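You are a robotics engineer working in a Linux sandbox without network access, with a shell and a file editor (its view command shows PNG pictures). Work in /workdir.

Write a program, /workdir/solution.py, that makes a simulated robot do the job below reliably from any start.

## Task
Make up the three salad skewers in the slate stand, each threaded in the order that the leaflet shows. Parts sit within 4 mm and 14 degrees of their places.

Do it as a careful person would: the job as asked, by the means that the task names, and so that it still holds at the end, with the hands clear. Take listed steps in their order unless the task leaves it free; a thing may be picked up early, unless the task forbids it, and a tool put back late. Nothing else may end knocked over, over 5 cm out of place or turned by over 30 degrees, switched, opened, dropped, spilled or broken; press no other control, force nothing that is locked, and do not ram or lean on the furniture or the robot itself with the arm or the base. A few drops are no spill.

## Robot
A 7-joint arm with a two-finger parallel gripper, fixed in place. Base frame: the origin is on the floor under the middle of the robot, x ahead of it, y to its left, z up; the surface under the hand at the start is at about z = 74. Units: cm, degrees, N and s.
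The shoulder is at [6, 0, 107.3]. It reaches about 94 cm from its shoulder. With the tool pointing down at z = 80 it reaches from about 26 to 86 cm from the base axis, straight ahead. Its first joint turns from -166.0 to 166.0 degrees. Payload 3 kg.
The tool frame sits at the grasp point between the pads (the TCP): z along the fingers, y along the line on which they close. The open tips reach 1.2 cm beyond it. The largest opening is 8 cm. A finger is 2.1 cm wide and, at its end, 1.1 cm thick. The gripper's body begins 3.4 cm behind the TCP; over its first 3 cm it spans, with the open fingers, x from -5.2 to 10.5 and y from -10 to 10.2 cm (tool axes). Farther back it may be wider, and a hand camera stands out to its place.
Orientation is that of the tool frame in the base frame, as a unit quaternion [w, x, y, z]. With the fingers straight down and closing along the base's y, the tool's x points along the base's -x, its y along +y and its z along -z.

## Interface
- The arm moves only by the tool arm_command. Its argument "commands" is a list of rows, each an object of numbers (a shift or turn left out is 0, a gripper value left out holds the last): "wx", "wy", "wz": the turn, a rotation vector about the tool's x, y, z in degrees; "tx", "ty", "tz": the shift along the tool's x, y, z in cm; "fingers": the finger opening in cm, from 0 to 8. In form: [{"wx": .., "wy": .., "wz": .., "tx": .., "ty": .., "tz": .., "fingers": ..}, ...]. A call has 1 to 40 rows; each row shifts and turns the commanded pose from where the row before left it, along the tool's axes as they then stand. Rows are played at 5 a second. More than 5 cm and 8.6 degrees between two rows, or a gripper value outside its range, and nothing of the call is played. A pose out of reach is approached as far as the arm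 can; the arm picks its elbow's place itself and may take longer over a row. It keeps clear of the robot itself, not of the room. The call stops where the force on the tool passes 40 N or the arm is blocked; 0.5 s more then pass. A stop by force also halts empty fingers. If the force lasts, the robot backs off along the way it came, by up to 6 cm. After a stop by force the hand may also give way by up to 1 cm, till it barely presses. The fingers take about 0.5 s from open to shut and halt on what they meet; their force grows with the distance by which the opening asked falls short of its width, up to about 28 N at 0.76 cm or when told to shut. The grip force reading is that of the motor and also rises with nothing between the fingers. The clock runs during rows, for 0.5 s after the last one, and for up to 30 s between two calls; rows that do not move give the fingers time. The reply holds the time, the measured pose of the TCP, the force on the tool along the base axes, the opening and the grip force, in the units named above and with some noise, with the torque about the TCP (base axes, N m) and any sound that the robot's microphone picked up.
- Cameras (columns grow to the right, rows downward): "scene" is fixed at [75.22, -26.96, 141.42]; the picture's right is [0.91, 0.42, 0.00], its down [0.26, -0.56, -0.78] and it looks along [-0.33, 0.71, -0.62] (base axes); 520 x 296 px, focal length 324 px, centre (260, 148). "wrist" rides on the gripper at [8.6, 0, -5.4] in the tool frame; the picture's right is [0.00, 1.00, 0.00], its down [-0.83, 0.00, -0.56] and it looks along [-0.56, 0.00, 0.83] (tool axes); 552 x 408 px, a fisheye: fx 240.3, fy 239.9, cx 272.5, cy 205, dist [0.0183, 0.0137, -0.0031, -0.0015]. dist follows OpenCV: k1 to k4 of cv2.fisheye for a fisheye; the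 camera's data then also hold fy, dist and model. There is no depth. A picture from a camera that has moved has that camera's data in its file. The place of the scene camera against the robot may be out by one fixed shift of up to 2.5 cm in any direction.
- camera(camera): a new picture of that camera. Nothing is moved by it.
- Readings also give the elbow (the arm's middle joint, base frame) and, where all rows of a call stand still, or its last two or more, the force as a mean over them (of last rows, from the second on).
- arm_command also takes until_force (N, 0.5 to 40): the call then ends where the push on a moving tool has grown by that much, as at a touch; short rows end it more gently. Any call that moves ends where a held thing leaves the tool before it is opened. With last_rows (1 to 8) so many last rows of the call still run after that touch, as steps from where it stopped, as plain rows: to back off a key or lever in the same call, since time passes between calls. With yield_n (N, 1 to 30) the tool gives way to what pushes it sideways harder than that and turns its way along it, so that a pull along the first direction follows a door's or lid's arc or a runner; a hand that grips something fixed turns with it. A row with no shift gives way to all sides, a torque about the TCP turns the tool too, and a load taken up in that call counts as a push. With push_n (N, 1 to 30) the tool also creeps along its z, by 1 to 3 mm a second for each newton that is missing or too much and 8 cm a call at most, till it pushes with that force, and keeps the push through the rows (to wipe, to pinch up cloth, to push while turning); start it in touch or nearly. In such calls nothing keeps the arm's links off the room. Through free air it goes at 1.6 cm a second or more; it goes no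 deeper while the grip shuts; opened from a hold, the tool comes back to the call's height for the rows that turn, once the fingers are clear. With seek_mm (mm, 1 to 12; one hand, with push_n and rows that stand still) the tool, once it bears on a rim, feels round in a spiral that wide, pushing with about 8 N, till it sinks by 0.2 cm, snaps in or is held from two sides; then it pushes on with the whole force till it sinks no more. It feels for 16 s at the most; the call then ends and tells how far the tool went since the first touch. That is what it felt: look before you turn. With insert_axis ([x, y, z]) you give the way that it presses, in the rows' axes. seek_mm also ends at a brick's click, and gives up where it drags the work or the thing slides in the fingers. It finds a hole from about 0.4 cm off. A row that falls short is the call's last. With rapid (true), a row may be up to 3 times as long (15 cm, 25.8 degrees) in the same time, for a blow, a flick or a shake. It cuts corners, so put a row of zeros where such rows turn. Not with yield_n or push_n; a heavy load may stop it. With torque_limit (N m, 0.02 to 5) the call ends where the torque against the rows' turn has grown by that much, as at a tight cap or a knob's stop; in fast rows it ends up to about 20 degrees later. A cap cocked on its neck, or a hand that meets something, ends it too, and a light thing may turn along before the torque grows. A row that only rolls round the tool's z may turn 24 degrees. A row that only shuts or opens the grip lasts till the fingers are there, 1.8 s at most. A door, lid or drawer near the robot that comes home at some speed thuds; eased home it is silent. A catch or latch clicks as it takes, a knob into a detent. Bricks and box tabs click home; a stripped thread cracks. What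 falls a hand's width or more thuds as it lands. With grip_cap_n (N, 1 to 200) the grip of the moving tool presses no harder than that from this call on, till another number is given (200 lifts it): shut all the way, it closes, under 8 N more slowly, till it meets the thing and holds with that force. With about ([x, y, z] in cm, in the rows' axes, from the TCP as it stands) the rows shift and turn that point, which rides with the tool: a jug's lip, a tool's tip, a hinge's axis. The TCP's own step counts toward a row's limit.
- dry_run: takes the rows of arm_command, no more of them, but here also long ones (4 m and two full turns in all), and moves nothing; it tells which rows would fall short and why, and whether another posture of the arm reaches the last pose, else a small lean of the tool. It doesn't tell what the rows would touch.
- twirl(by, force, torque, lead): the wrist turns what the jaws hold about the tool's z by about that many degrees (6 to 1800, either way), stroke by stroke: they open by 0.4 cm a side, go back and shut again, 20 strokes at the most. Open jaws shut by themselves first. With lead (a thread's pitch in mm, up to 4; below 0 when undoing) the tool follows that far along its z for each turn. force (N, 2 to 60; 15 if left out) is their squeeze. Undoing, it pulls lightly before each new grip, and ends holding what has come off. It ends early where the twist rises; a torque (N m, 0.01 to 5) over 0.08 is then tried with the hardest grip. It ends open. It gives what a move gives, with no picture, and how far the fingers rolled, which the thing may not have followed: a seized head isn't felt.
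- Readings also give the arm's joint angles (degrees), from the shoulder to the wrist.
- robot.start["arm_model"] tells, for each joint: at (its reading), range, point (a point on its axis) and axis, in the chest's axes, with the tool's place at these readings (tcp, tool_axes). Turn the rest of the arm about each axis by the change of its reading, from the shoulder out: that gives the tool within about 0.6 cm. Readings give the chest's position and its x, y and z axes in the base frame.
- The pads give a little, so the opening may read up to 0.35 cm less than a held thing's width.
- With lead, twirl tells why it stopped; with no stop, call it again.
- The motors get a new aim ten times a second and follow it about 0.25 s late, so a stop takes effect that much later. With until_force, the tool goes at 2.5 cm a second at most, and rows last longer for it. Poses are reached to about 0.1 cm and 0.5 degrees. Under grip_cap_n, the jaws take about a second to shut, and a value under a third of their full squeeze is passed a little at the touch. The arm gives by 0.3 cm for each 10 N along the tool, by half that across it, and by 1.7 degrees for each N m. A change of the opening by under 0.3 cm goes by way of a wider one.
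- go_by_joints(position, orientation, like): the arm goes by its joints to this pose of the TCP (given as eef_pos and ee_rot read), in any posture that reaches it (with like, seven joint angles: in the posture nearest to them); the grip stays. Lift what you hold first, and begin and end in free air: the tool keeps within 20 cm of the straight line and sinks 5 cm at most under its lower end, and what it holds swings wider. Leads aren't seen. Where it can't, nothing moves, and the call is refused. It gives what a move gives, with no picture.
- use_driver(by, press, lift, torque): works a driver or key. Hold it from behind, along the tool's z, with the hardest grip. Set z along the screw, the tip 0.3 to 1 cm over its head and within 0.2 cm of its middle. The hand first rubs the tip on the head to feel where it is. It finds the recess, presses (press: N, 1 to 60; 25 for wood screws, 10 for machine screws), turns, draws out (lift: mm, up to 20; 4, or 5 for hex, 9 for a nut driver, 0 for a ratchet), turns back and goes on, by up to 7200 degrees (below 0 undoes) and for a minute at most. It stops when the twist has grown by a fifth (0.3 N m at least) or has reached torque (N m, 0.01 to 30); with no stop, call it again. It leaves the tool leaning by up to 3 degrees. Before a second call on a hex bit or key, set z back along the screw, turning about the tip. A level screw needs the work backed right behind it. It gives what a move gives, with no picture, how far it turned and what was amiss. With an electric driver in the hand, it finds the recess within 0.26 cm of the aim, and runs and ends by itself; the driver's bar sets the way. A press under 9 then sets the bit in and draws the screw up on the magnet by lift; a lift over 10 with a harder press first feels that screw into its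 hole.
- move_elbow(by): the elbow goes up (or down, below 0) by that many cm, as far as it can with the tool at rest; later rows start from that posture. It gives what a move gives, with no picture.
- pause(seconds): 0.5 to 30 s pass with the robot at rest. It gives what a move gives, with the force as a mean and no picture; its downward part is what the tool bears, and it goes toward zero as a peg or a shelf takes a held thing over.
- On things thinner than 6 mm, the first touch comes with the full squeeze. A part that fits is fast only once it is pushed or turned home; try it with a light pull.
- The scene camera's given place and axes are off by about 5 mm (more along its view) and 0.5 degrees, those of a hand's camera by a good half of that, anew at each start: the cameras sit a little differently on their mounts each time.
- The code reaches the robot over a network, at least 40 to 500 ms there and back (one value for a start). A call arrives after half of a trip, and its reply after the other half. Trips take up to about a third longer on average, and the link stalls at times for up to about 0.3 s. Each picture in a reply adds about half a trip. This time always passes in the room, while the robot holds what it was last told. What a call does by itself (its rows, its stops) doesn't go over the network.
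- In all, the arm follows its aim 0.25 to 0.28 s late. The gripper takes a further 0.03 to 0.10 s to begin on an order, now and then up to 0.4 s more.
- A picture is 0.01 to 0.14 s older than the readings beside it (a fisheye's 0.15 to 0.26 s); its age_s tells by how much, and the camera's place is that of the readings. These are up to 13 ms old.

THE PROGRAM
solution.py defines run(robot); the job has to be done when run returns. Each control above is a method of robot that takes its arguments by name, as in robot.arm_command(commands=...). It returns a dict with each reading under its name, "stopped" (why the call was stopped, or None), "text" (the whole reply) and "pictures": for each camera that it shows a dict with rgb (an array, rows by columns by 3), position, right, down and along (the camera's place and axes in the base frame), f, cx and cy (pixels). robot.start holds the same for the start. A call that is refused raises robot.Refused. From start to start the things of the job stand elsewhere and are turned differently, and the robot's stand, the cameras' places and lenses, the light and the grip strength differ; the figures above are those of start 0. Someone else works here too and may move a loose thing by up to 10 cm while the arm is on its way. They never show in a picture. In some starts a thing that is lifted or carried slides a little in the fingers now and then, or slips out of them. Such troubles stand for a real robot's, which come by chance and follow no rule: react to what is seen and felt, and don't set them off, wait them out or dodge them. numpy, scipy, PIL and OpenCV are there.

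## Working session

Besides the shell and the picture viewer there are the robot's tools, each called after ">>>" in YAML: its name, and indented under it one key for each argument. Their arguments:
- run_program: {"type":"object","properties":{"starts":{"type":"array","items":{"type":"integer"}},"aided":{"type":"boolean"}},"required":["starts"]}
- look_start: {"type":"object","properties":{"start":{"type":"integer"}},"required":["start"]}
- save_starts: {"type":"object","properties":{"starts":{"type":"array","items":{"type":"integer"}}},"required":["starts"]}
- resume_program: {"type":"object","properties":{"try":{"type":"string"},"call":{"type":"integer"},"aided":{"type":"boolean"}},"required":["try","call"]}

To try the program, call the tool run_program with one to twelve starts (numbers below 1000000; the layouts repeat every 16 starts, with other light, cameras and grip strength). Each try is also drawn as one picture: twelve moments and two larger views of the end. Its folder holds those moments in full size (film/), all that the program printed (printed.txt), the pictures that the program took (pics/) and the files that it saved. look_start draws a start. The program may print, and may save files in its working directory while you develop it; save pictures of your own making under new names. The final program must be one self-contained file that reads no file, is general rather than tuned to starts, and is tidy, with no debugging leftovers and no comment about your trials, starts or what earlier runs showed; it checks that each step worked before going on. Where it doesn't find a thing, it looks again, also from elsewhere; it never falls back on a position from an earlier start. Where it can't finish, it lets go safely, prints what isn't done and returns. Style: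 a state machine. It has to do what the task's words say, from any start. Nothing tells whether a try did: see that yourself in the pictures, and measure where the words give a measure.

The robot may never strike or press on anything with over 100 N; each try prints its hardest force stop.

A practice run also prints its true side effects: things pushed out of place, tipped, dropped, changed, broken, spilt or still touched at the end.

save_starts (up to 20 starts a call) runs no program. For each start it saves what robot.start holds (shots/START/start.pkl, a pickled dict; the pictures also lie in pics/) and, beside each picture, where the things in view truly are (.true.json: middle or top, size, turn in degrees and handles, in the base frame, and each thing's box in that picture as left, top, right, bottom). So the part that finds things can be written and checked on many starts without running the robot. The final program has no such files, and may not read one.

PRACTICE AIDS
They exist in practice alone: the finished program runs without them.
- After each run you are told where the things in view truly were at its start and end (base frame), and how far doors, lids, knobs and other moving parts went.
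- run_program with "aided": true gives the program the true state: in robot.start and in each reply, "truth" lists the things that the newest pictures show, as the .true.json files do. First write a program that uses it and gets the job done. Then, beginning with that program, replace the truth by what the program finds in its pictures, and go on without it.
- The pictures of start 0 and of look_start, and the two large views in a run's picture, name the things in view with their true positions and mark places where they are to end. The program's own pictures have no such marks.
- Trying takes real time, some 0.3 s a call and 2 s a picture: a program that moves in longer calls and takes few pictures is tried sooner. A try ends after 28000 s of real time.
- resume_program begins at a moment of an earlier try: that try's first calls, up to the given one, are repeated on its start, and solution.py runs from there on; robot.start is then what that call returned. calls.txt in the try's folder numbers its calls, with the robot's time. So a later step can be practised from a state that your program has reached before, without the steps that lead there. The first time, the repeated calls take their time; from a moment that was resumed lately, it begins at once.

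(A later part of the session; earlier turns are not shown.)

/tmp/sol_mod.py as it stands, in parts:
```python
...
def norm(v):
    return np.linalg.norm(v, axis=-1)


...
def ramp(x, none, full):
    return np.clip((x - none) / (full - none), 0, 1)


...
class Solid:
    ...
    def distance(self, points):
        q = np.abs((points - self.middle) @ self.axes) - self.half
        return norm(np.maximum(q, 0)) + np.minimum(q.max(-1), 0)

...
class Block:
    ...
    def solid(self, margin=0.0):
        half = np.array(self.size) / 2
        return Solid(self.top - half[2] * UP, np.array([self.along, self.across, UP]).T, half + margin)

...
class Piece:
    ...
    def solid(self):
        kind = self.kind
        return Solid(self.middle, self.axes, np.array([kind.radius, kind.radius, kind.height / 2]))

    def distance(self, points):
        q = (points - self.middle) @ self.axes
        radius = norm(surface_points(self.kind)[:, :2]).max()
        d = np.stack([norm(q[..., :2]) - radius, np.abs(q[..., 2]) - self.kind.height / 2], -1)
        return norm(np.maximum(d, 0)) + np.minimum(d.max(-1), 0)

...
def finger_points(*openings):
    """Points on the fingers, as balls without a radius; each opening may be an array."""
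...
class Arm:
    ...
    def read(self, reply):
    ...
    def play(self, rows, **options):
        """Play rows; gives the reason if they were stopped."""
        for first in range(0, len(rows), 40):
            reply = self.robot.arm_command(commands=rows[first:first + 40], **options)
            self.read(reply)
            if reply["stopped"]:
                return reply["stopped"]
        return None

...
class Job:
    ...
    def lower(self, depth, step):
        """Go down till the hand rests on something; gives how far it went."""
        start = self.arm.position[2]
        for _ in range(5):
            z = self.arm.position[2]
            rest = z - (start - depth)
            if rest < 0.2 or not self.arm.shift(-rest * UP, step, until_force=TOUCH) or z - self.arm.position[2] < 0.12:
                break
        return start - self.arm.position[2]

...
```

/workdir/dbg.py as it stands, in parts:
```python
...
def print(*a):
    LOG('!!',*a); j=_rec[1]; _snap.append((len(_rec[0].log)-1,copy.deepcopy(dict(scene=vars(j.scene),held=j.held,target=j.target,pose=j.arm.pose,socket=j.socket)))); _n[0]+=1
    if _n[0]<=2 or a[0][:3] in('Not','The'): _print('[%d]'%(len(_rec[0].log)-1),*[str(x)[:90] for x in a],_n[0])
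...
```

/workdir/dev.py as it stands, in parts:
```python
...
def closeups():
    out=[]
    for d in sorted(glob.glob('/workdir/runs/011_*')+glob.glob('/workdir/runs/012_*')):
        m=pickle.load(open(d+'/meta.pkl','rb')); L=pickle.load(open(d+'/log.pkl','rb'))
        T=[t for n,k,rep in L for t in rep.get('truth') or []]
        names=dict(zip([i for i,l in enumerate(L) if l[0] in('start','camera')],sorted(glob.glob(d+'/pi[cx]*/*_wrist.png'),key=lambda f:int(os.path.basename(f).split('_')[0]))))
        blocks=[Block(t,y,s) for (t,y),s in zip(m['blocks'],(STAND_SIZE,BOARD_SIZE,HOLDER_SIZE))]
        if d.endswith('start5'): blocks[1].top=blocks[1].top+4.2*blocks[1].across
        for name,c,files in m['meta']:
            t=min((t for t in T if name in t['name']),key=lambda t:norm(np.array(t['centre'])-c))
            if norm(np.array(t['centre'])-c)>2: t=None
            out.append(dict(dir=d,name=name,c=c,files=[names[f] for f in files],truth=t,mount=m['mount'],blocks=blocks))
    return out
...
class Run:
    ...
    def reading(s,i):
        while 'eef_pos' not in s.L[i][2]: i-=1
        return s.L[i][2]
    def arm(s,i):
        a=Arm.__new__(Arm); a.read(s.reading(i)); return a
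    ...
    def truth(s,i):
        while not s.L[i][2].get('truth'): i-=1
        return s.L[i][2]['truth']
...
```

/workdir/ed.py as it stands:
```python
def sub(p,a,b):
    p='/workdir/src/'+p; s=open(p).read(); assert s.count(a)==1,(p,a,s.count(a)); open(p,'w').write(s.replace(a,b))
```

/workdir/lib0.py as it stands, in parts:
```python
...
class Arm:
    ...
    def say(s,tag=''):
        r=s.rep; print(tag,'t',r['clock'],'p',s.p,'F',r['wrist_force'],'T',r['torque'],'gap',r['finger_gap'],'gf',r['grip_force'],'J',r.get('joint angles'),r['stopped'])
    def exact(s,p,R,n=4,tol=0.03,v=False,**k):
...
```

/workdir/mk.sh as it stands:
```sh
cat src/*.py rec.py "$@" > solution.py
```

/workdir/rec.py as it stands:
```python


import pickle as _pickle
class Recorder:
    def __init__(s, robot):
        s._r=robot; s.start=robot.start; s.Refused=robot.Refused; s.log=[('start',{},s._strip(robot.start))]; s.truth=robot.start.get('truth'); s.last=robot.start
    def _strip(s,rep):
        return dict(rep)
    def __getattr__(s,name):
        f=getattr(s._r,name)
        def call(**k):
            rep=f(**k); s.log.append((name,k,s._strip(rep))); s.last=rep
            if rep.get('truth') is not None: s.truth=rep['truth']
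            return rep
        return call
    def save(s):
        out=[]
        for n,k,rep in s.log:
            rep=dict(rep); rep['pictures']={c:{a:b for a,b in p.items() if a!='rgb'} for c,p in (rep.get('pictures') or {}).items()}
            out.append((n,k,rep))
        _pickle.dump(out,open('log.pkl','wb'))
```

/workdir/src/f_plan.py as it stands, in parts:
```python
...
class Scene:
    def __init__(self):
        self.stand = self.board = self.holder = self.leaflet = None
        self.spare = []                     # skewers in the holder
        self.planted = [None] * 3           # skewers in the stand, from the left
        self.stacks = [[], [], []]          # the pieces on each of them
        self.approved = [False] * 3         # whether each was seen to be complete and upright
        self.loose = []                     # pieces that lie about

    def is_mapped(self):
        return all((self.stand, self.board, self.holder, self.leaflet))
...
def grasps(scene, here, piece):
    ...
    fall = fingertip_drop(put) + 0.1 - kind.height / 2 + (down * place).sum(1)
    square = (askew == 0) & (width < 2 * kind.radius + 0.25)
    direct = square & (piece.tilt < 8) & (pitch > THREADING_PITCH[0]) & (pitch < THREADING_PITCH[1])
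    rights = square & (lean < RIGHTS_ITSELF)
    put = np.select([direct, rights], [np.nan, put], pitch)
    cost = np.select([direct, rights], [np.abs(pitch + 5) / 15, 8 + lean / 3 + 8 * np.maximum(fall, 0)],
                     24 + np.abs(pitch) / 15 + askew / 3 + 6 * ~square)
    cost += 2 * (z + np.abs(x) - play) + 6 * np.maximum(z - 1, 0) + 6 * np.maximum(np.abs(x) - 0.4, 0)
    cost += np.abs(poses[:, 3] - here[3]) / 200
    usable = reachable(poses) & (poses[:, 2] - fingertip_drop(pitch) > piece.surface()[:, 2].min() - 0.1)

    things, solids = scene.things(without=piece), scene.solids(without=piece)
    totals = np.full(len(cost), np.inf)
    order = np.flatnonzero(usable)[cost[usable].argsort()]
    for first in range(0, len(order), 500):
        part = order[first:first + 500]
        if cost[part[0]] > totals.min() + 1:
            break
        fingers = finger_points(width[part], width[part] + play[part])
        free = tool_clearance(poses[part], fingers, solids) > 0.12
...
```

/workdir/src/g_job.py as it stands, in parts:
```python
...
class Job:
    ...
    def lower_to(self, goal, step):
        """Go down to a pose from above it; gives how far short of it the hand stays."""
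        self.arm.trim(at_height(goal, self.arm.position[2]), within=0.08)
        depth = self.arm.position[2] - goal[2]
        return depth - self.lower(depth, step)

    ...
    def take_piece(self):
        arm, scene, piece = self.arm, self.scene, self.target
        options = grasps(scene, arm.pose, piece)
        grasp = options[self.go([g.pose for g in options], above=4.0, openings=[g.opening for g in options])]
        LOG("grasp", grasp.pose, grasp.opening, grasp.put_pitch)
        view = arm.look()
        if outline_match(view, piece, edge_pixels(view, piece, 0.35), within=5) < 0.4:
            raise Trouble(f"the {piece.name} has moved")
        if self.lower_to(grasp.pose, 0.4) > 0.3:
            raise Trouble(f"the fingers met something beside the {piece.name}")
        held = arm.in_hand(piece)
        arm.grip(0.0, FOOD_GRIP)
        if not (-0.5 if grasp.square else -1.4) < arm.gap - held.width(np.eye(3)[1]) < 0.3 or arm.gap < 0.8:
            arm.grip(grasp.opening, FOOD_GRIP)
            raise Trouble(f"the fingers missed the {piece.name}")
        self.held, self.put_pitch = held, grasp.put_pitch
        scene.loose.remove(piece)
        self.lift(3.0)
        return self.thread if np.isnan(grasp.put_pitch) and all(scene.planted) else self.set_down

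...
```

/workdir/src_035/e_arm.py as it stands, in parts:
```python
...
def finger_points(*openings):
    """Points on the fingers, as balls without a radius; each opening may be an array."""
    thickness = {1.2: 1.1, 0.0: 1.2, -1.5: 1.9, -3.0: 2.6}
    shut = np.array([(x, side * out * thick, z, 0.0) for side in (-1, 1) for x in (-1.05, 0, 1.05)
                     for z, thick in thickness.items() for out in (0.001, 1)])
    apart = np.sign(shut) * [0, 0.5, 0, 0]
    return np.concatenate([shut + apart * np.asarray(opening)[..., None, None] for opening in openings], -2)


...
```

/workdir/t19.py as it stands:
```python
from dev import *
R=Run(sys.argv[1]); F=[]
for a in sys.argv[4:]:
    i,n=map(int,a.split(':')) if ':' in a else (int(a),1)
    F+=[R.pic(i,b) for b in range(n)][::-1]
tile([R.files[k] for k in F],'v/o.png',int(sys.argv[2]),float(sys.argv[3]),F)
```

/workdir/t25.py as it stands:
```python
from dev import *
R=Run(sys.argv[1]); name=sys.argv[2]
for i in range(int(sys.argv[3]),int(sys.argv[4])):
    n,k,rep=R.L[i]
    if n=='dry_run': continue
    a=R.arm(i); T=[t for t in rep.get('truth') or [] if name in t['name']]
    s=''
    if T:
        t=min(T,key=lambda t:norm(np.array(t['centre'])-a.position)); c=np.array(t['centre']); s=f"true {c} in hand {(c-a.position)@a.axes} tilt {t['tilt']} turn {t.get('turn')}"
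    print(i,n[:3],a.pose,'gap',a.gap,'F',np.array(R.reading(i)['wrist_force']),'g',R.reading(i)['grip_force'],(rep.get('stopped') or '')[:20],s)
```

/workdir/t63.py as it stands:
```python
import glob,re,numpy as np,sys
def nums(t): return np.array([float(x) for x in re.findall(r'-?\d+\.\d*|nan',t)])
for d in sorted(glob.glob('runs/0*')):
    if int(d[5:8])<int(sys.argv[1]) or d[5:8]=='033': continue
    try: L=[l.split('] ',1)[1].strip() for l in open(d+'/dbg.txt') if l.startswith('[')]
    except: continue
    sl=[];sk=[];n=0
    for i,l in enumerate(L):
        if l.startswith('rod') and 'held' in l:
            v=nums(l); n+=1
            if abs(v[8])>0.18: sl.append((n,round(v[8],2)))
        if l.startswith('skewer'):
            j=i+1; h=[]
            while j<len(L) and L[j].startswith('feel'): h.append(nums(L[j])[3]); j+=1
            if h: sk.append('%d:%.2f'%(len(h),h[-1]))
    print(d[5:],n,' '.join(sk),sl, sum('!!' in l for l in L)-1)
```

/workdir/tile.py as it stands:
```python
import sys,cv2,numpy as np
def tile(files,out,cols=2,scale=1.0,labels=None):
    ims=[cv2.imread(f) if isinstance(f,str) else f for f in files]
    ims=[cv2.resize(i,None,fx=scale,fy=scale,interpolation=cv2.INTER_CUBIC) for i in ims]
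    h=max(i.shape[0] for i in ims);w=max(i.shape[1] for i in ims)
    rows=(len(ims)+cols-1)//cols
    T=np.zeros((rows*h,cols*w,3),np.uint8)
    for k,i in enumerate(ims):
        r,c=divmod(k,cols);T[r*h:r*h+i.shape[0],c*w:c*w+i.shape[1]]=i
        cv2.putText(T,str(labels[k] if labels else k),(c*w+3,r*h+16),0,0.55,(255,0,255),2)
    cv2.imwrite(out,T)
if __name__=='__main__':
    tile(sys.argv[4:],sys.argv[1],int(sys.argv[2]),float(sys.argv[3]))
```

```bash
cd /workdir && head -30 runs/034_start235/dbg.txt | cut -c1-200; python - <<'E'
from dev import *
R=Run('034_start235')
i0=[i for i,l in R.lines if 'left the tool' in l][0]
for i in range(i0-8,i0+4):
    n,k,rep=R.L[i]
    if n=='dry_run': continue
    a=R.arm(i); print(i,n,a.pose,a.gap,R.reading(i)['grip_force'],len(k.get('commands',[])),(rep.get('text') or '')[:200].replace('\n',' | ') if i==i0 else '')
E
python t63.py 24 | cut -c1-170
```

```text
[48 p16] survey [('cucumber', np.float64(0.01)), ('tomato', np.float64(0.02)), ('carrot', np.float64(0.02)), ('olive', np.float64(0.02)), ('tomato', np.float64(0.03)), ('carrot', np.float64(0.03)), ('
[54 p18] piece cucumber [43.82 58.29 74.7 ] 0.00 2 2.00
[56 p18] grasp [43.88 58.33 75.5  40.   -5.  ] 4.58 nan
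[63 p19] put [44.33 39.89 76.83 45.   -5.  ]
[86 p22] skewer [ 0.05 -0.03 12.43] [-0.01  0.14  0.  ] [-0.01  0.14  0.  ]
[90 p22] feel 0.00 0.00 0.00 2.22 2.41
[119 p26] !! plant_skewer: a move was stopped: stopped in row 18: the held thing left the tool; the commanded pose is now the measured one
[148 p35] survey [('cucumber', np.float64(0.02)), ('tomato', np.float64(0.02)), ('carrot', np.float64(0.02)), ('carrot', np.float64(0.02)), ('tomato', np.float64(0.02)), ('cucumber', np.float64(0.03))
[197 p45] slide 0.28
[201 p46] !! plant_skewer: the socket isn't where it was
[206 p46] slide -0.29
[212 p46] feel 0.00 0.00 0.00 2.36 2.40
[243 p55] survey [('cucumber', np.float64(0.01)), ('carrot', np.float64(0.01)), ('tomato', np.float64(0.02)), ('carrot', np.float64(0.02)), ('tomato', np.float64(0.02)), ('cucumber', np.float64(0.02))
[285 p65] slide 0.28
[289 p66] !! plant_skewer: the socket isn't where it was
[294 p66] slide 0.01
[298 p67] !! plant_skewer: the socket isn't where it was
[303 p67] slide -0.28
[310 p67] feel 0.00 0.00 0.00 0.01 2.40
[318 p67] feel 0.15 0.00 0.00 -0.02 2.40
[323 p67] feel -0.15 0.00 0.00 0.04 2.40
[328 p67] feel 0.00 0.14 0.00 0.02 2.40
[333 p67] feel 0.00 -0.14 0.00 0.00 2.40
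[338 p67] feel 0.15 0.14 0.00 -0.03 2.40
[342 p67] feel 0.15 -0.14 0.00 0.03 2.40
[349 p67] feel -0.15 0.14 0.00 0.04 2.40
[352 p67] feel -0.15 -0.14 0.00 2.37 2.40
[382 p76] survey [('carrot', np.float64(0.01)), ('cucumber', np.float64(0.01)), ('cucumber', np.float64(0.01)), ('olive', np.float64(0.02)), ('carrot', np.float64(0.02)), ('tomato', np.float64(0.02)),
[424 p86] slide 0.28
[428 p87] !! plant_skewer: the socket isn't where it was
111 arm_command [12.66 73.53 87.3  67.57  0.  ] 2.06 0.1 1 
112 arm_command [12.56 73.64 87.41 67.57 -0.06] 2.06 0.1 1 
113 arm_command [12.64 73.54 87.44 67.57  0.  ] 2.06 0.0 1 
114 arm_command [12.69 73.61 87.41 67.57 -0.06] 2.06 0.0 1 
115 arm_command [12.7  73.61 87.42 67.57  0.  ] 2.06 0.1 1 
116 arm_command [12.6  73.64 87.41 67.57 -0.06] 0.22 37.3 3 
117 arm_command [12.65 73.62 93.92 67.57 -0.06] 0.22 38.2 8 
119 arm_command [ 31.79  60.03  96.32 123.95  -0.05] 0.0 29.6 19 clock: 169.2 | eef_pos: [31.79, 60.03, 96.32] | ee_rot: [0.001, 0.883, -0.47, 0.0] | wrist_force: [-0.5, -0.6, -0.2] | torque: [-0.01, 0.01, 0.0] | finger_gap: 0.0 | grip_force: 29.6 | joint angles: [53.2, 25.2, 15
120 arm_command [ 31.8   60.05  96.41 123.95  -0.1 ] 0.0 29.3 5 
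121 arm_command [ 31.8   60.05  96.41 123.95  -0.1 ] 2.52 0.1 3 
024_start48 15 1:2.31 1:2.28 1:2.33 [(1, np.float64(0.2)), (2, np.float64(0.2)), (4, np.float64(0.19)), (5, np.float64(0.19)), (6, np.float64(0.21)), (7, np.float64(0.2))
024_start49 16 1:2.30 3:2.19 2:2.25 [(2, np.float64(0.3)), (12, np.float64(0.19))] 3
024_start50 15 1:2.47 1:2.12 1:2.23 [(3, np.float64(0.4))] 4
024_start53 9 1:2.35 1:2.29 5:2.36 [(6, np.float64(0.2)), (7, np.float64(0.22))] 15
024_start54 16 1:2.31 1:2.38 1:2.30 [(1, np.float64(0.31)), (12, np.float64(0.26))] 2
024_start56 11 1:2.33 1:2.35 1:2.43 [] 15
024_start57 12 1:2.36 1:2.46 1:2.40 [(1, np.float64(-0.4))] 14
024_start60 13 1:2.20 1:2.33 3:2.36 [(5, np.float64(0.27)), (7, np.float64(0.21)), (8, np.float64(0.2)), (9, np.float64(0.58))] 16
024_start61 13 1:2.36 1:2.44 2:2.41 [] 17
024_start62 11 1:2.34 2:2.31 1:2.30 [(1, np.float64(0.24)), (4, np.float64(0.29)), (7, np.float64(0.21))] 17
025_start100 0 1:2.38 17:-0.91 17:0.76 [] 14
025_start101 0  [] 13
025_start102 15 1:2.45 1:2.35 1:2.32 [] 0
025_start104 15 3:2.38 1:2.37 1:2.41 [(4, np.float64(0.29))] 8
025_start105 15 1:2.36 2:2.37 1:2.36 [] 0
025_start106 15 1:2.31 1:2.42 1:2.36 [(11, np.float64(0.2))] 0
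025_start107 15 1:2.33 1:2.27 1:2.39 [] 0
025_start108 15 1:2.28 1:2.22 1:2.31 [(6, np.float64(0.19))] 0
025_start111 15 1:2.34 1:2.37 3:2.28 [] 2
025_start112 15 1:2.27 3:2.25 1:2.48 [] 0
025_start113 15 1:2.36 1:2.26 2:2.25 [(7, np.float64(0.21))] 0
025_start115 9 1:2.26 1:2.27 1:2.34 [(7, np.float64(0.22))] 14
034_start100 15 1:2.38 4:2.21 1:2.35 [(4, np.float64(0.19)), (5, np.float64(0.29)), (14, np.float64(0.25))] 0
034_start104 15 1:2.20 3:2.29 1:2.37 [(4, np.float64(0.32)), (8, np.float64(0.27))] 0
034_start111 15 3:2.31 1:2.33 1:2.39 [] 0
034_start114 15 3:2.23 1:2.37 1:2.37 [] 0
034_start115 15 1:2.33 3:2.30 1:2.16 [(5, np.float64(0.19)), (7, np.float64(0.2)), (8, np.float64(0.19))] 0
034_start225 15 1:2.36 1:2.23 1:2.33 [(2, np.float64(0.2))] 0
034_start235 0 1:2.22 [] 14
034_start239 15 2:2.41 2:2.39 1:2.36 [(3, np.float64(-0.21)), (5, np.float64(-0.21)), (14, np.float64(-0.22))] 0
034_start270 15 1:2.37 1:2.29 1:2.38 [(2, np.float64(-0.21)), (10, np.float64(0.25)), (14, np.float64(0.22))] 0
034_start273 15 2:2.36 3:2.41 1:2.37 [] 0
034_start294 15 1:2.37 2:2.30 2:2.36 [(4, np.float64(0.21))] 0
034_start316 15 1:2.25 1:2.36 2:1.74 [(12, np.float64(0.36)), (14, np.float64(0.19))] 0
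035_start235 15 1:2.39 1:2.29 1:2.30 [] 0
035_start400 15 3:2.37 1:2.36 3:2.22 [(12, np.float64(0.26))] 0
035_start401 15 1:2.38 1:2.21 9:2.29 [] 0
035_start402 15 1:2.29 2:2.35 6:2.37 [] 0
035_start403 15 1:2.33 2:2.33 2:2.28 [] 0
035_start404 15 1:2.36 1:2.21 2:2.34 [(15, np.float64(0.34))] 0
035_start405 0 2:2.29 4:2.29 1:2.32 [] 13
035_start406 15 2:2.37 2:2.41 1:2.24 [(10, np.float64(0.28)), (12, np.float64(0.19))] 0
035_start407 15 1:2.34 1:2.37 1:2.33 [(2, np.float64(0.2)), (4, np.float64(0.2)), (10, np.float64(0.19)), (14, np.float64(0.2))] 0
035_start408 15 1:2.08 1:2.32 6:2.32 [] 0
035_start409 15 1:2.32 2:2.40 7:2.36 [(4, np.float64(0.22))] 2
035_start410 15 1:2.29 1:2.34 1:2.05 [] 0
038_start405 0  [] -1
039_start405 0 17:-0.07 17:-0.15 1:-0.74 17:-0.05 8:-1.11 17:0.02 17:-0.01 17:0.07 [] 16
039_start411 15 1:2.39 1:2.38 1:-1.39 1:2.15 [(1, np.float64(0.29)), (2, np.float64(0.2)), (4, np.float64(0.53)), (5, np.float64(0.26)), (6, np.float64(0.23)), (8, np.flo
039_start412 15 3:2.38 3:2.31 1:2.38 [(1, np.float64(0.23)), (2, np.float64(0.2)), (4, np.float64(0.94))] 14
039_start413 1 3:2.35 1:2.30 17:-0.07 2:2.39 [] 14
039_start414 12 1:2.38 2:2.32 1:2.38 [] 15
039_start415 15 1:2.29 1:2.14 1:2.26 [] 1
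039_start416 15 1:2.29 1:2.34 3:-1.36 2:2.40 [(12, np.float64(0.21))] 14
039_start417 16 1:2.40 1:2.43 1:2.34 [] 2
```

```bash
cd /workdir && head -12 runs/039_start412/dbg.txt | cut -c1-400; python t25.py 039_start412 cheese 52 74 | cut -c1-220; python t19.py 039_start412 3 1.0 61:3; python - <<'E'
from dev import *
R=Run('039_start412'); print(R.stand,R.board,R.holder)
for t in R.truth(0)+R.truth(30):
    if t['name'][:5] in('slate','white'): print(t)
E
```

```text
[49 p16] survey [('car', 0.02), ('tom', 0.03), ('cuc', 0.03), ('car', 0.03), ('tom', 0.04), ('oli', 0.04), ('tom', 0.04), ('car', 0.04), ('oli', 0.05), ('cuc', 0.08), ('che', 0.1), ('cuc', 0.1), ('oli', 0.1), ('che', 0.22), ('che', 0.28)]
[56 p18] piece cheese [27.29 41.27 75.  ] 0.00 2 2.00
[58 p18] grasp [27.17 40.81 75.86 75.15  5.  ] 3.20 nan
[61 p19] !! take_piece: the fingers met something beside the cheese
[85 p21] slide -0.00
[89 p22] skewer [ 0.24  0.03 12.42] [-0.   -0.03  0.  ] [-0.   -0.03  0.  ]
[92 p22] feel 0.00 0.00 0.00 0.04 2.39
[98 p22] feel 0.15 0.00 0.00 -0.02 2.39
[101 p22] feel -0.15 0.00 0.00 2.38 2.39
[123 p27] skewer [ 0.08  0.03 12.42] [-0.   -0.03  0.  ] [-0.   -0.03  0.  ]
[128 p27] feel 0.00 0.00 0.00 0.13 2.39
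[133 p27] feel 0.15 0.00 0.00 -0.10 2.39
52 arm [27.82 41.64 80.52 45.07  4.73] gap 8.0 F [-0.2  0.  -0.2] g 0.1  true [27.3 41.2 75. ] in hand [1.13 0.06 5.45] tilt 0 turn None
53 cam [27.82 41.64 80.52 45.07  4.73] gap 8.0 F [-0.2  0.  -0.2] g 0.1  true [27.3 41.2 75. ] in hand [1.13 0.06 5.45] tilt 0 turn None
55 arm [ 26.54  42.4   81.87 134.64  -9.87] gap 8.0 F [ 0.2 -0.6 -0.8] g 0.0  true [27.3 41.2 75. ] in hand [0.19 0.29 7.01] tilt 0 turn None
56 cam [ 26.54  42.4   81.87 134.64  -9.87] gap 8.0 F [ 0.2 -0.6 -0.8] g 0.0  true [27.3 41.2 75. ] in hand [0.19 0.29 7.01] tilt 0 turn None
58 arm [27.19 40.83 79.71 75.6   5.07] gap 3.25 F [-0.5 -1.2 -0.4] g 0.1  true [27.3 41.2 75. ] in hand [ 0.03 -0.01  4.73] tilt 0 turn None
59 cam [27.19 40.83 79.71 75.6   5.07] gap 3.25 F [-0.5 -1.2 -0.4] g 0.1  true [27.3 41.2 75. ] in hand [ 0.03 -0.01  4.73] tilt 0 turn None
60 arm [27.28 40.8  76.83 75.6   5.07] gap 3.21 F [-0.1 -0.3  0.7] g 0.1 stopped in row 10: t true [27.3 41.2 75. ] in hand [-0.23  0.08  1.86] tilt 0 turn None
61 arm [27.29 40.8  76.83 75.6   5.16] gap 3.2 F [-0.3  0.6  0.9] g 0.0 stopped in row 2: th true [27.3 41.2 75. ] in hand [-0.22  0.09  1.86] tilt 0 turn None
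62 arm [27.29 40.79 76.84 75.6   5.07] gap 3.2 F [-0.3 -0.2  0.6] g 0.0  true [27.3 41.2 75. ] in hand [-0.24  0.09  1.87] tilt 0 turn None
63 arm [27.27 40.83 94.01 75.6   5.07] gap 3.22 F [-0.8  0.3 -0.3] g 0.1  true [27.3 41.2 75. ] in hand [ 1.32  0.07 18.97] tilt 0 turn None
65 arm [18.78 71.45 94.29 89.19 -0.16] gap 7.98 F [-0.2  0.  -0.8] g 0.0  true [27.3 41.2 75. ] in hand [30.07 -8.95 19.38] tilt 0 turn None
66 cam [18.78 71.45 94.29 89.19 -0.16] gap 7.98 F [-0.2  0.  -0.8] g 0.0  true [27.3 41.2 75. ] in hand [30.07 -8.95 19.38] tilt 0 turn None
68 arm [ 17.48  70.51  94.68 145.09  -0.37] gap 7.98 F [0.1 0.1 0.5] g 0.0  true [27.3 41.2 75. ] in hand [24.7  18.54 19.72] tilt 0 turn None
69 cam [ 17.48  70.51  94.68 145.09  -0.37] gap 7.98 F [0.1 0.1 0.5] g 0.0  true [27.3 41.2 75. ] in hand [24.7  18.54 19.72] tilt 0 turn None
71 arm [ 18.47  69.72  91.34 223.43   0.34] gap 1.99 F [ 0.7 -0.1 -0.1] g 0.2  true [27.3 41.2 75. ] in hand [-13.1   26.89  16.24] tilt 0 turn None
72 arm [ 18.57  69.85  91.36 223.43   0.34] gap 1.99 F [0.1 0.6 0. ] g 0.0  true [27.3 41.2 75. ] in hand [-13.26  26.92  16.26] tilt 0 turn None
73 arm [ 18.7   69.95  87.42 223.43   0.34] gap 1.99 F [-1.2  0.1  0.2] g 0.0  true [27.3 41.2 75. ] in hand [-13.45  26.87  12.32] tilt 0 turn None
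Block(top=array([28.31, 49.58, 77.39]), yaw=np.float64(-44.872796381417174), size=(24.8, 7.8, 3.2)) Block(top=array([54.96, 29.58, 75.2 ]), yaw=np.float64(-44.872796381417174), size=(29.7, 29.7, 1.2)) Block(top=array([21.32, 73.46, 77.4 ]), yaw=np.float64(54.75634202829581), size=(14.0, 6.0, 3.4))
```

View /workdir/v/o.png

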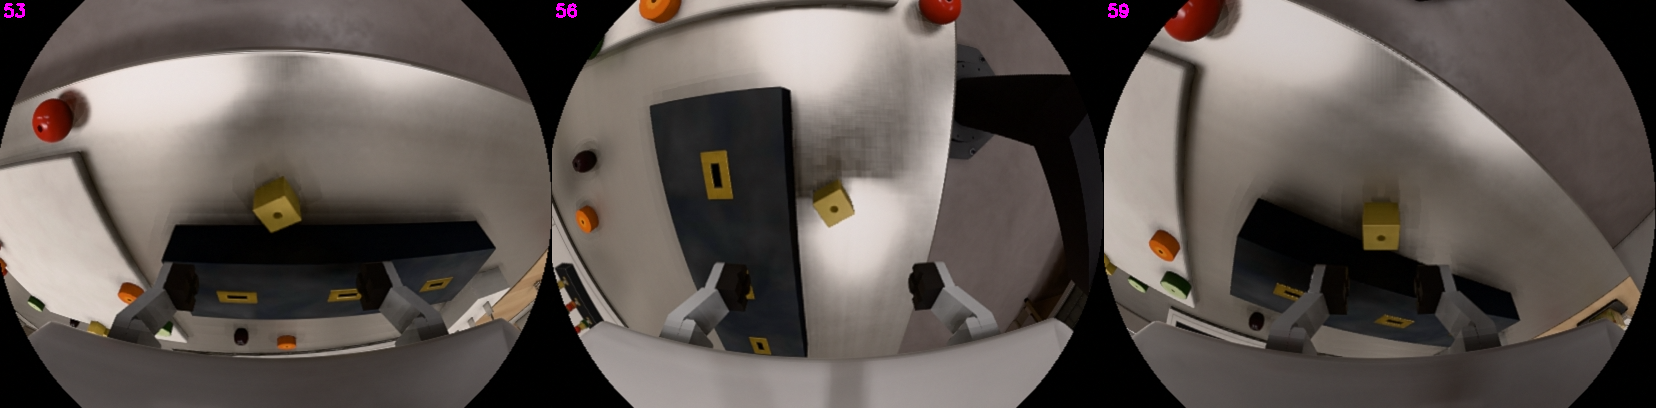

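```bash
cd /workdir && python - <<'E'
from dev import *
R=Run('039_start412')
for i in (58,60,61): print(R.L[i][1].get('until_force'),len(R.L[i][1]['commands']),R.L[i][2]['text'].replace('\n',' | ')[:900]); print()
print([l for i,l in R.lines if l.startswith(('piece cheese','grasp'))][:14])
for d in sorted(glob.glob('runs/0[23]*')):
    if not os.path.exists(d+'/dbg.txt') or not os.path.exists(d+'/meta.pkl'): continue
    if 'met something beside' not in open(d+'/dbg.txt').read(): continue
    R=Run(d)
    for n,(i,l) in enumerate(R.lines):
        if 'met something beside' in l:
            a=R.arm(i); F=a.position+finger_points(a.gap)[:,:3]@a.axes.T
            print(d,i,l[-8:],a.pose,a.gap,'goal',R.lines[n-1][1][:50],'finger clear stand %.2f board %.2f holder %.2f'%tuple(b.solid().distance(F).min() for b in (R.stand,R.board,R.holder)),np.array(R.reading(i)['joint angles']))
E
```

```text
None 12 clock: 76.9 | eef_pos: [27.19, 40.83, 79.71] | ee_rot: [0.035, -0.612, 0.789, 0.027] | wrist_force: [-0.5, -1.2, -0.4] | mean force: [0.0, -0.08, -0.09] | torque: [0.01, -0.03, -0.03] | finger_gap: 3.25 | grip_force: 0.1 | joint angles: [56.6, 18.5, 5.0, 147.0, -1.9, 9.6, -12.5] | elbow: [15.32, 15.54, 134.88] | joints allow a turn about the tool's z of: [180.0, -240.0] | chest position: [-0.01, -0.01, 107.3] | chest axes: [[1.0, 0.0, 0.0], [0.0, 1.0, 0.0], [0.0, 0.0, 1.0]]

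2.5 10 clock: 79.9 | eef_pos: [27.28, 40.8, 76.83] | ee_rot: [0.035, -0.612, 0.789, 0.027] | wrist_force: [-0.1, -0.3, 0.7] | torque: [0.01, -0.05, 0.0] | finger_gap: 3.21 | grip_force: 0.1 | joint angles: [57.6, 23.8, 3.8, 145.6, -2.8, 5.7, -11.8] | elbow: [16.55, 17.58, 132.56] | joints allow a turn about the tool's z of: [180.0, -250.0] | chest position: [-0.01, -0.01, 107.3] | chest axes: [[1.0, 0.0, 0.0], [0.0, 1.0, 0.0], [0.0, 0.0, 1.0]] | stopped in row 10: the force on the tool changed by as much as was asked; the commanded pose now lies on the row's line, as far along as the tool got

2.5 3 clock: 80.9 | eef_pos: [27.29, 40.8, 76.83] | ee_rot: [0.036, -0.612, 0.789, 0.027] | wrist_force: [-0.3, 0.6, 0.9] | torque: [0.01, -0.03, -0.01] | finger_gap: 3.2 | grip_force: 0.0 | joint angles: [57.6, 23.8, 3.8, 145.6, -2.9, 5.7, -11.8] | elbow: [16.55, 17.58, 132.56] | joints allow a turn about the tool's z of: [180.0, -250.0] | chest position: [-0.01, -0.01, 107.3] | chest axes: [[1.0, 0.0, 0.0], [0.0, 1.0, 0.0], [0.0, 0.0, 1.0]] | stopped in row 2: the force on the tool changed by as much as was asked; the commanded pose now lies on the row's line, as far along as the tool got

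['piece cheese [27.29 41.27 75.  ] 0.00 2 2.00', 'grasp [27.17 40.81 75.86 75.15  5.  ] 3.20 nan', 'grasp [ 50.14  44.29  76.7  135.    -5.  ] 4.59 nan', 'grasp [ 44.85  38.86  76.65 120.    -5.  ] 3.80 nan', 'piece cheese [27.34 41.28 75.  ] 0.00 2 2.00', 'grasp [27.12 40.58 76.55 73.1   5.  ] 3.20 nan', 'piece cheese [64.69 38.5  76.2 ] 0.00 2 2.00', 'grasp [64.71 38.53 76.7  60.16 -5.  ] 3.20 nan', 'grasp [ 56.33  19.99  76.65 135.    -5.  ] 3.80 nan', 'grasp [45.2  15.58 75.46 60.   -5.  ] 3.09 nan', 'grasp [32.   27.33 75.45 80.   -5.  ] 3.80 nan', 'grasp [64.13 45.47 75.48 70.   -5.  ] 4.60 nan', 'grasp [ 63.84  19.53  76.65 135.    -5.  ] 3.80 nan', 'grasp [43.86 60.21 75.45 80.   -5.  ] 3.79 nan']
runs/024_start49 685 e cheese [ 21.28  74.68  75.74 237.13  -0.26] 3.23 goal grasp [ 21.31  74.66  75.41 237.18   0.  ] 3.20 0. finger clear stand 2.26 board 21.68 holder 11.26 [  64.7   66.9   22.    63.   -25.1   54.2 -148.2]
runs/025_start111 500 e tomato [58.42 40.64 77.41 44.96 -5.04] 3.75 goal grasp [58.43 40.65 75.48 45.   -5.  ] 3.78 nan finger clear stand 29.33 board 4.74 holder 50.55 [31.7 46.7  7.  93.9 -8.2 45.1 -2.2]
runs/025_start111 513 e tomato [58.51 40.75 77.4  45.23 -5.28] 3.85 goal grasp [58.43 40.69 75.48 45.   -5.  ] 3.80 nan finger clear stand 29.36 board 4.85 holder 50.51 [32.1 46.9  6.7 93.4 -8.2 45.4 -2.3]
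runs/035_start409 695 e cheese [80.79 30.34 76.55 21.64 10.02] 3.16 goal grasp [80.93 30.34 75.53 21.62 10.  ] 3.20 10.00 finger clear stand 36.94 board 0.16 holder 64.21 [20.2 68.8  3.2 56.8 -4.4 44.5  2.3]
runs/035_start409 719 e cheese [80.86 30.35 76.6  22.2  14.85] 3.17 goal grasp [80.85 30.32 75.64 21.89 15.  ] 3.20 15.00 finger clear stand 36.81 board 0.23 holder 64.16 [17.9 66.2  6.2 63.9 -9.  35.4  4.1]
runs/039_start412 61 e cheese [27.29 40.8  76.83 75.6   5.16] 3.2 goal grasp [27.17 40.81 75.86 75.15  5.  ] 3.20 nan finger clear stand 0.68 board 9.54 holder 23.84 [ 57.6  23.8   3.8 145.6  -2.9   5.7 -11.8]
```

```bash
cd /workdir && cat t61.py; python - <<'E'
from ed import sub
sub('e_arm.py','thickness = {1.2: 1.1, 0.0: 1.2, -1.5: 1.9, -3.0: 2.6}','thickness = {1.2: 1.1, 0.0: 1.6, -1.0: 2.1, -2.3: 2.65}')
sub('f_plan.py','''        self.loose = []                     # pieces that lie about
''','''        self.loose = []                     # pieces that lie about
        self.bumps = []                     # grasp poses on the way to which the hand met something
''')
sub('f_plan.py','''    cost += np.abs(poses[:, 3] - here[3]) / 200
    usable''','''    cost += np.abs(poses[:, 3] - here[3]) / 200
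    for bump in scene.bumps:
        cost += 12 * ramp(norm((poses - bump) / [1, 1, 1, 25, 25]), 1.2, 0.2)
    usable''')
sub('g_job.py','''        if self.lower_to(grasp.pose, 0.4) > 0.3:
''','''        if self.lower_to(grasp.pose, 0.4) > 0.3:
            scene.bumps.append(grasp.pose)
''')
E
cat t31.py
```

```text
# all real piece places (from logs) x random kind / yaw / pose noise
from dev import *
from t52 import full
import multiprocessing as mp,time
def places(s):
    sc=pickle.load(open(f'lay/true{s}.pkl','rb'))
    for d in sorted(glob.glob('runs/019_*')+glob.glob('runs/025_*')):
        if int(d.split('start')[1])%16!=s: continue
        puts=[]
        for l in open(d+'/dbg.txt'):
            w=l.split('] ',1)[1] if l.startswith('[') else ''
            if w.startswith('put'): puts.append(nums(w)[:3])
            if w.startswith('piece'):
                x=nums(w); c=x[:3]
                if len(sc.loose)<15 and not any(norm(p.middle-c)<1.5 for p in sc.loose) and not any(norm((q-c)[:2])<3 for q in puts):
                    sc.loose.append(Piece(w.split()[1],c,turn([x[3],0,0])))
    return sc
def one(s):
    sc=places(s); pickle.dump(sc,open(f'lay/all{s}.pkl','wb')); rng=np.random.default_rng(s); out=[]; T=0
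    L0=sc.leaflet
    for p in list(sc.loose):
        r=norm(p.middle[:2]-[6,0])
        if not(r>76 or L0.distance(p.middle)<9 or sc.stand.outside(p.middle)<7 or sc.holder.outside(p.middle)<8 or p.tilt>8): continue
        f=copy.copy(sc); f.planted=[None]*3; f.stacks=[[],[],[]]; f.spare=[Skewer.standing(sc.holder.point(k*HOLDER_PITCH),sc.holder.along) for k in(-1,0,1)]
        if not sc.is_cramped(p): full(f)
        f.leaflet=replace(L0,middle=L0.middle-0.3*L0.axes[:,1]); res=''
        floor=p.surface()[:,2].min()
        for q in [p]+[Piece(n,at_height(p.middle,floor+KINDS[n].height/2),turn(rng.uniform(0,90)*UP)) for n in('cheese','cheese','olive','cucumber') if r>80 or L0.distance(p.middle)<7]:
            f.loose=[x for x in sc.loose if x is not p]+[q]; t=time.time(); G=grasps(f,pose([40,40,95],45,0),q); T=max(T,time.time()-t)
            room=G and body_clearance(G[0].pose[None],f.solids(q))[0]
            res+=' NONE' if not G else ' ok' if room>.3 and G[0].square and np.isnan(G[0].put_pitch) else ' [p%.0f put%.0f %.2f%s]'%(G[0].pose[4],G[0].put_pitch,room,'' if G[0].square else ' askew')
        if res.replace(' ok','') and (p.tilt<8 or 'NONE' in res or 'askew' in res): out.append('%s r%.0f leaf %.1f t%d:%s'%(p.name[:3],r,L0.distance(p.middle),p.tilt,res))
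    return '%d n=%d %.1fs '%(s,len(sc.loose),T)+'\n      '.join(out)
if __name__=='__main__':
    with mp.Pool(2) as P:
        for r in P.imap(one,range(16)): print(r,flush=True)
from dev import *
for r,i in [a.split(':') for a in sys.argv[1:]]:
    R=Run(r); i=int(i); d=snap(R,i); sc=d['scene']; p=d['target']
    print('==',r,i,[l for k,l in R.lines if k==i][-1],'| pose',d['pose'],'held',d['held'] and (d['held'].name,d['held'].middle))
    for j in range(i-3,i+1):
        if R.L[j][0]=='dry_run': print('  dry',j,R.L[j][2].get('text','')[:260].replace('\n',' '))
    if not d['held']:
        p=min(sc.loose,key=lambda q:norm(q.middle-p.middle)); print('  target',p.name,p.middle,round(p.tilt),'r',norm(p.middle[:2]-[6,0]).round(1),'leaf',sc.leaflet.distance(p.middle).round(1),'board',sc.board.outside(p.middle).round(1),'stand',sc.stand.outside(p.middle).round(1),
          [(q.name,q.middle,round(q.doubt,2)) for q in sc.loose if q is not p and norm(q.middle-p.middle)<5])
        G=grasps(sc,d['pose'],p); print('  grasps',[(g.pose,g.put_pitch) for g in G[:3]])
```

```bash
cd /workdir && time timeout 570 python -u t61.py 2>&1 | cut -c1-170
```

```text
multiprocessing.pool.RemoteTraceback: 
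"""
Traceback (most recent call last):
  File "/workdir/t61.py", line 29, in one
    f.loose=[x for x in sc.loose if x is not p]+[q]; t=time.time(); G=grasps(f,pose([40,40,95],45,0),q); T=max(T,time.time()-t)
                                                                      ~~~~~~^^^^^^^^^^^^^^^^^^^^^^^^^^^
  File "/tmp/sol_mod.py", line 1296, in grasps
    for bump in scene.bumps:
                ^^^^^^^^^^^
AttributeError: 'Scene' object has no attribute 'bumps'
"""

The above exception was the direct cause of the following exception:

Traceback (most recent call last):
  File "/workdir/t61.py", line 36, in <module>
    for r in P.imap(one,range(16)): print(r,flush=True)
             ~~~~~~^^^^^^^^^^^^^^^
AttributeError: 'Scene' object has no attribute 'bumps'
real	0m1.669s
user	0m1.788s
sys	0m0.447s
```

```bash
cd /workdir && echo "S.Scene.bumps=[]" >> dev.py && time timeout 570 python -u t61.py 2>&1 | cut -c1-170
```

```text
0 n=15 2.0s cuc r82 leaf 8.8 t0: ok [p15 put15 1.01] ok ok ok
1 n=15 3.4s 
2 n=15 6.1s 
3 n=15 2.6s car r87 leaf 5.3 t0: [p30 put30 0.36] [p30 put30 0.37 askew] [p30 put30 0.37 askew] [p30 put30 0.39] [p30 put30 0.38]
4 n=15 3.7s 
5 n=15 10.7s car r81 leaf 10.8 t0: ok ok [p20 put20 1.92] ok ok
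6 n=15 7.9s 
7 n=15 9.1s 
8 n=15 8.4s 
9 n=15 2.6s car r82 leaf 6.9 t0: ok [p15 put15 1.69] ok ok ok
10 n=15 9.3s 
11 n=15 6.1s oli r85 leaf 31.8 t0: ok ok [p-30 put-30 1.73 askew] ok ok
12 n=15 2.5s 
13 n=15 5.9s 
14 n=15 1.8s 
15 n=15 4.3s 
real	3m5.330s
user	5m42.478s
sys	0m6.517s
```

```bash
cd /workdir && sh mk.sh dbg.py && python -c "import solution" && rm -rf src_040 && cp -r src src_040
```

```text
(no output)
```

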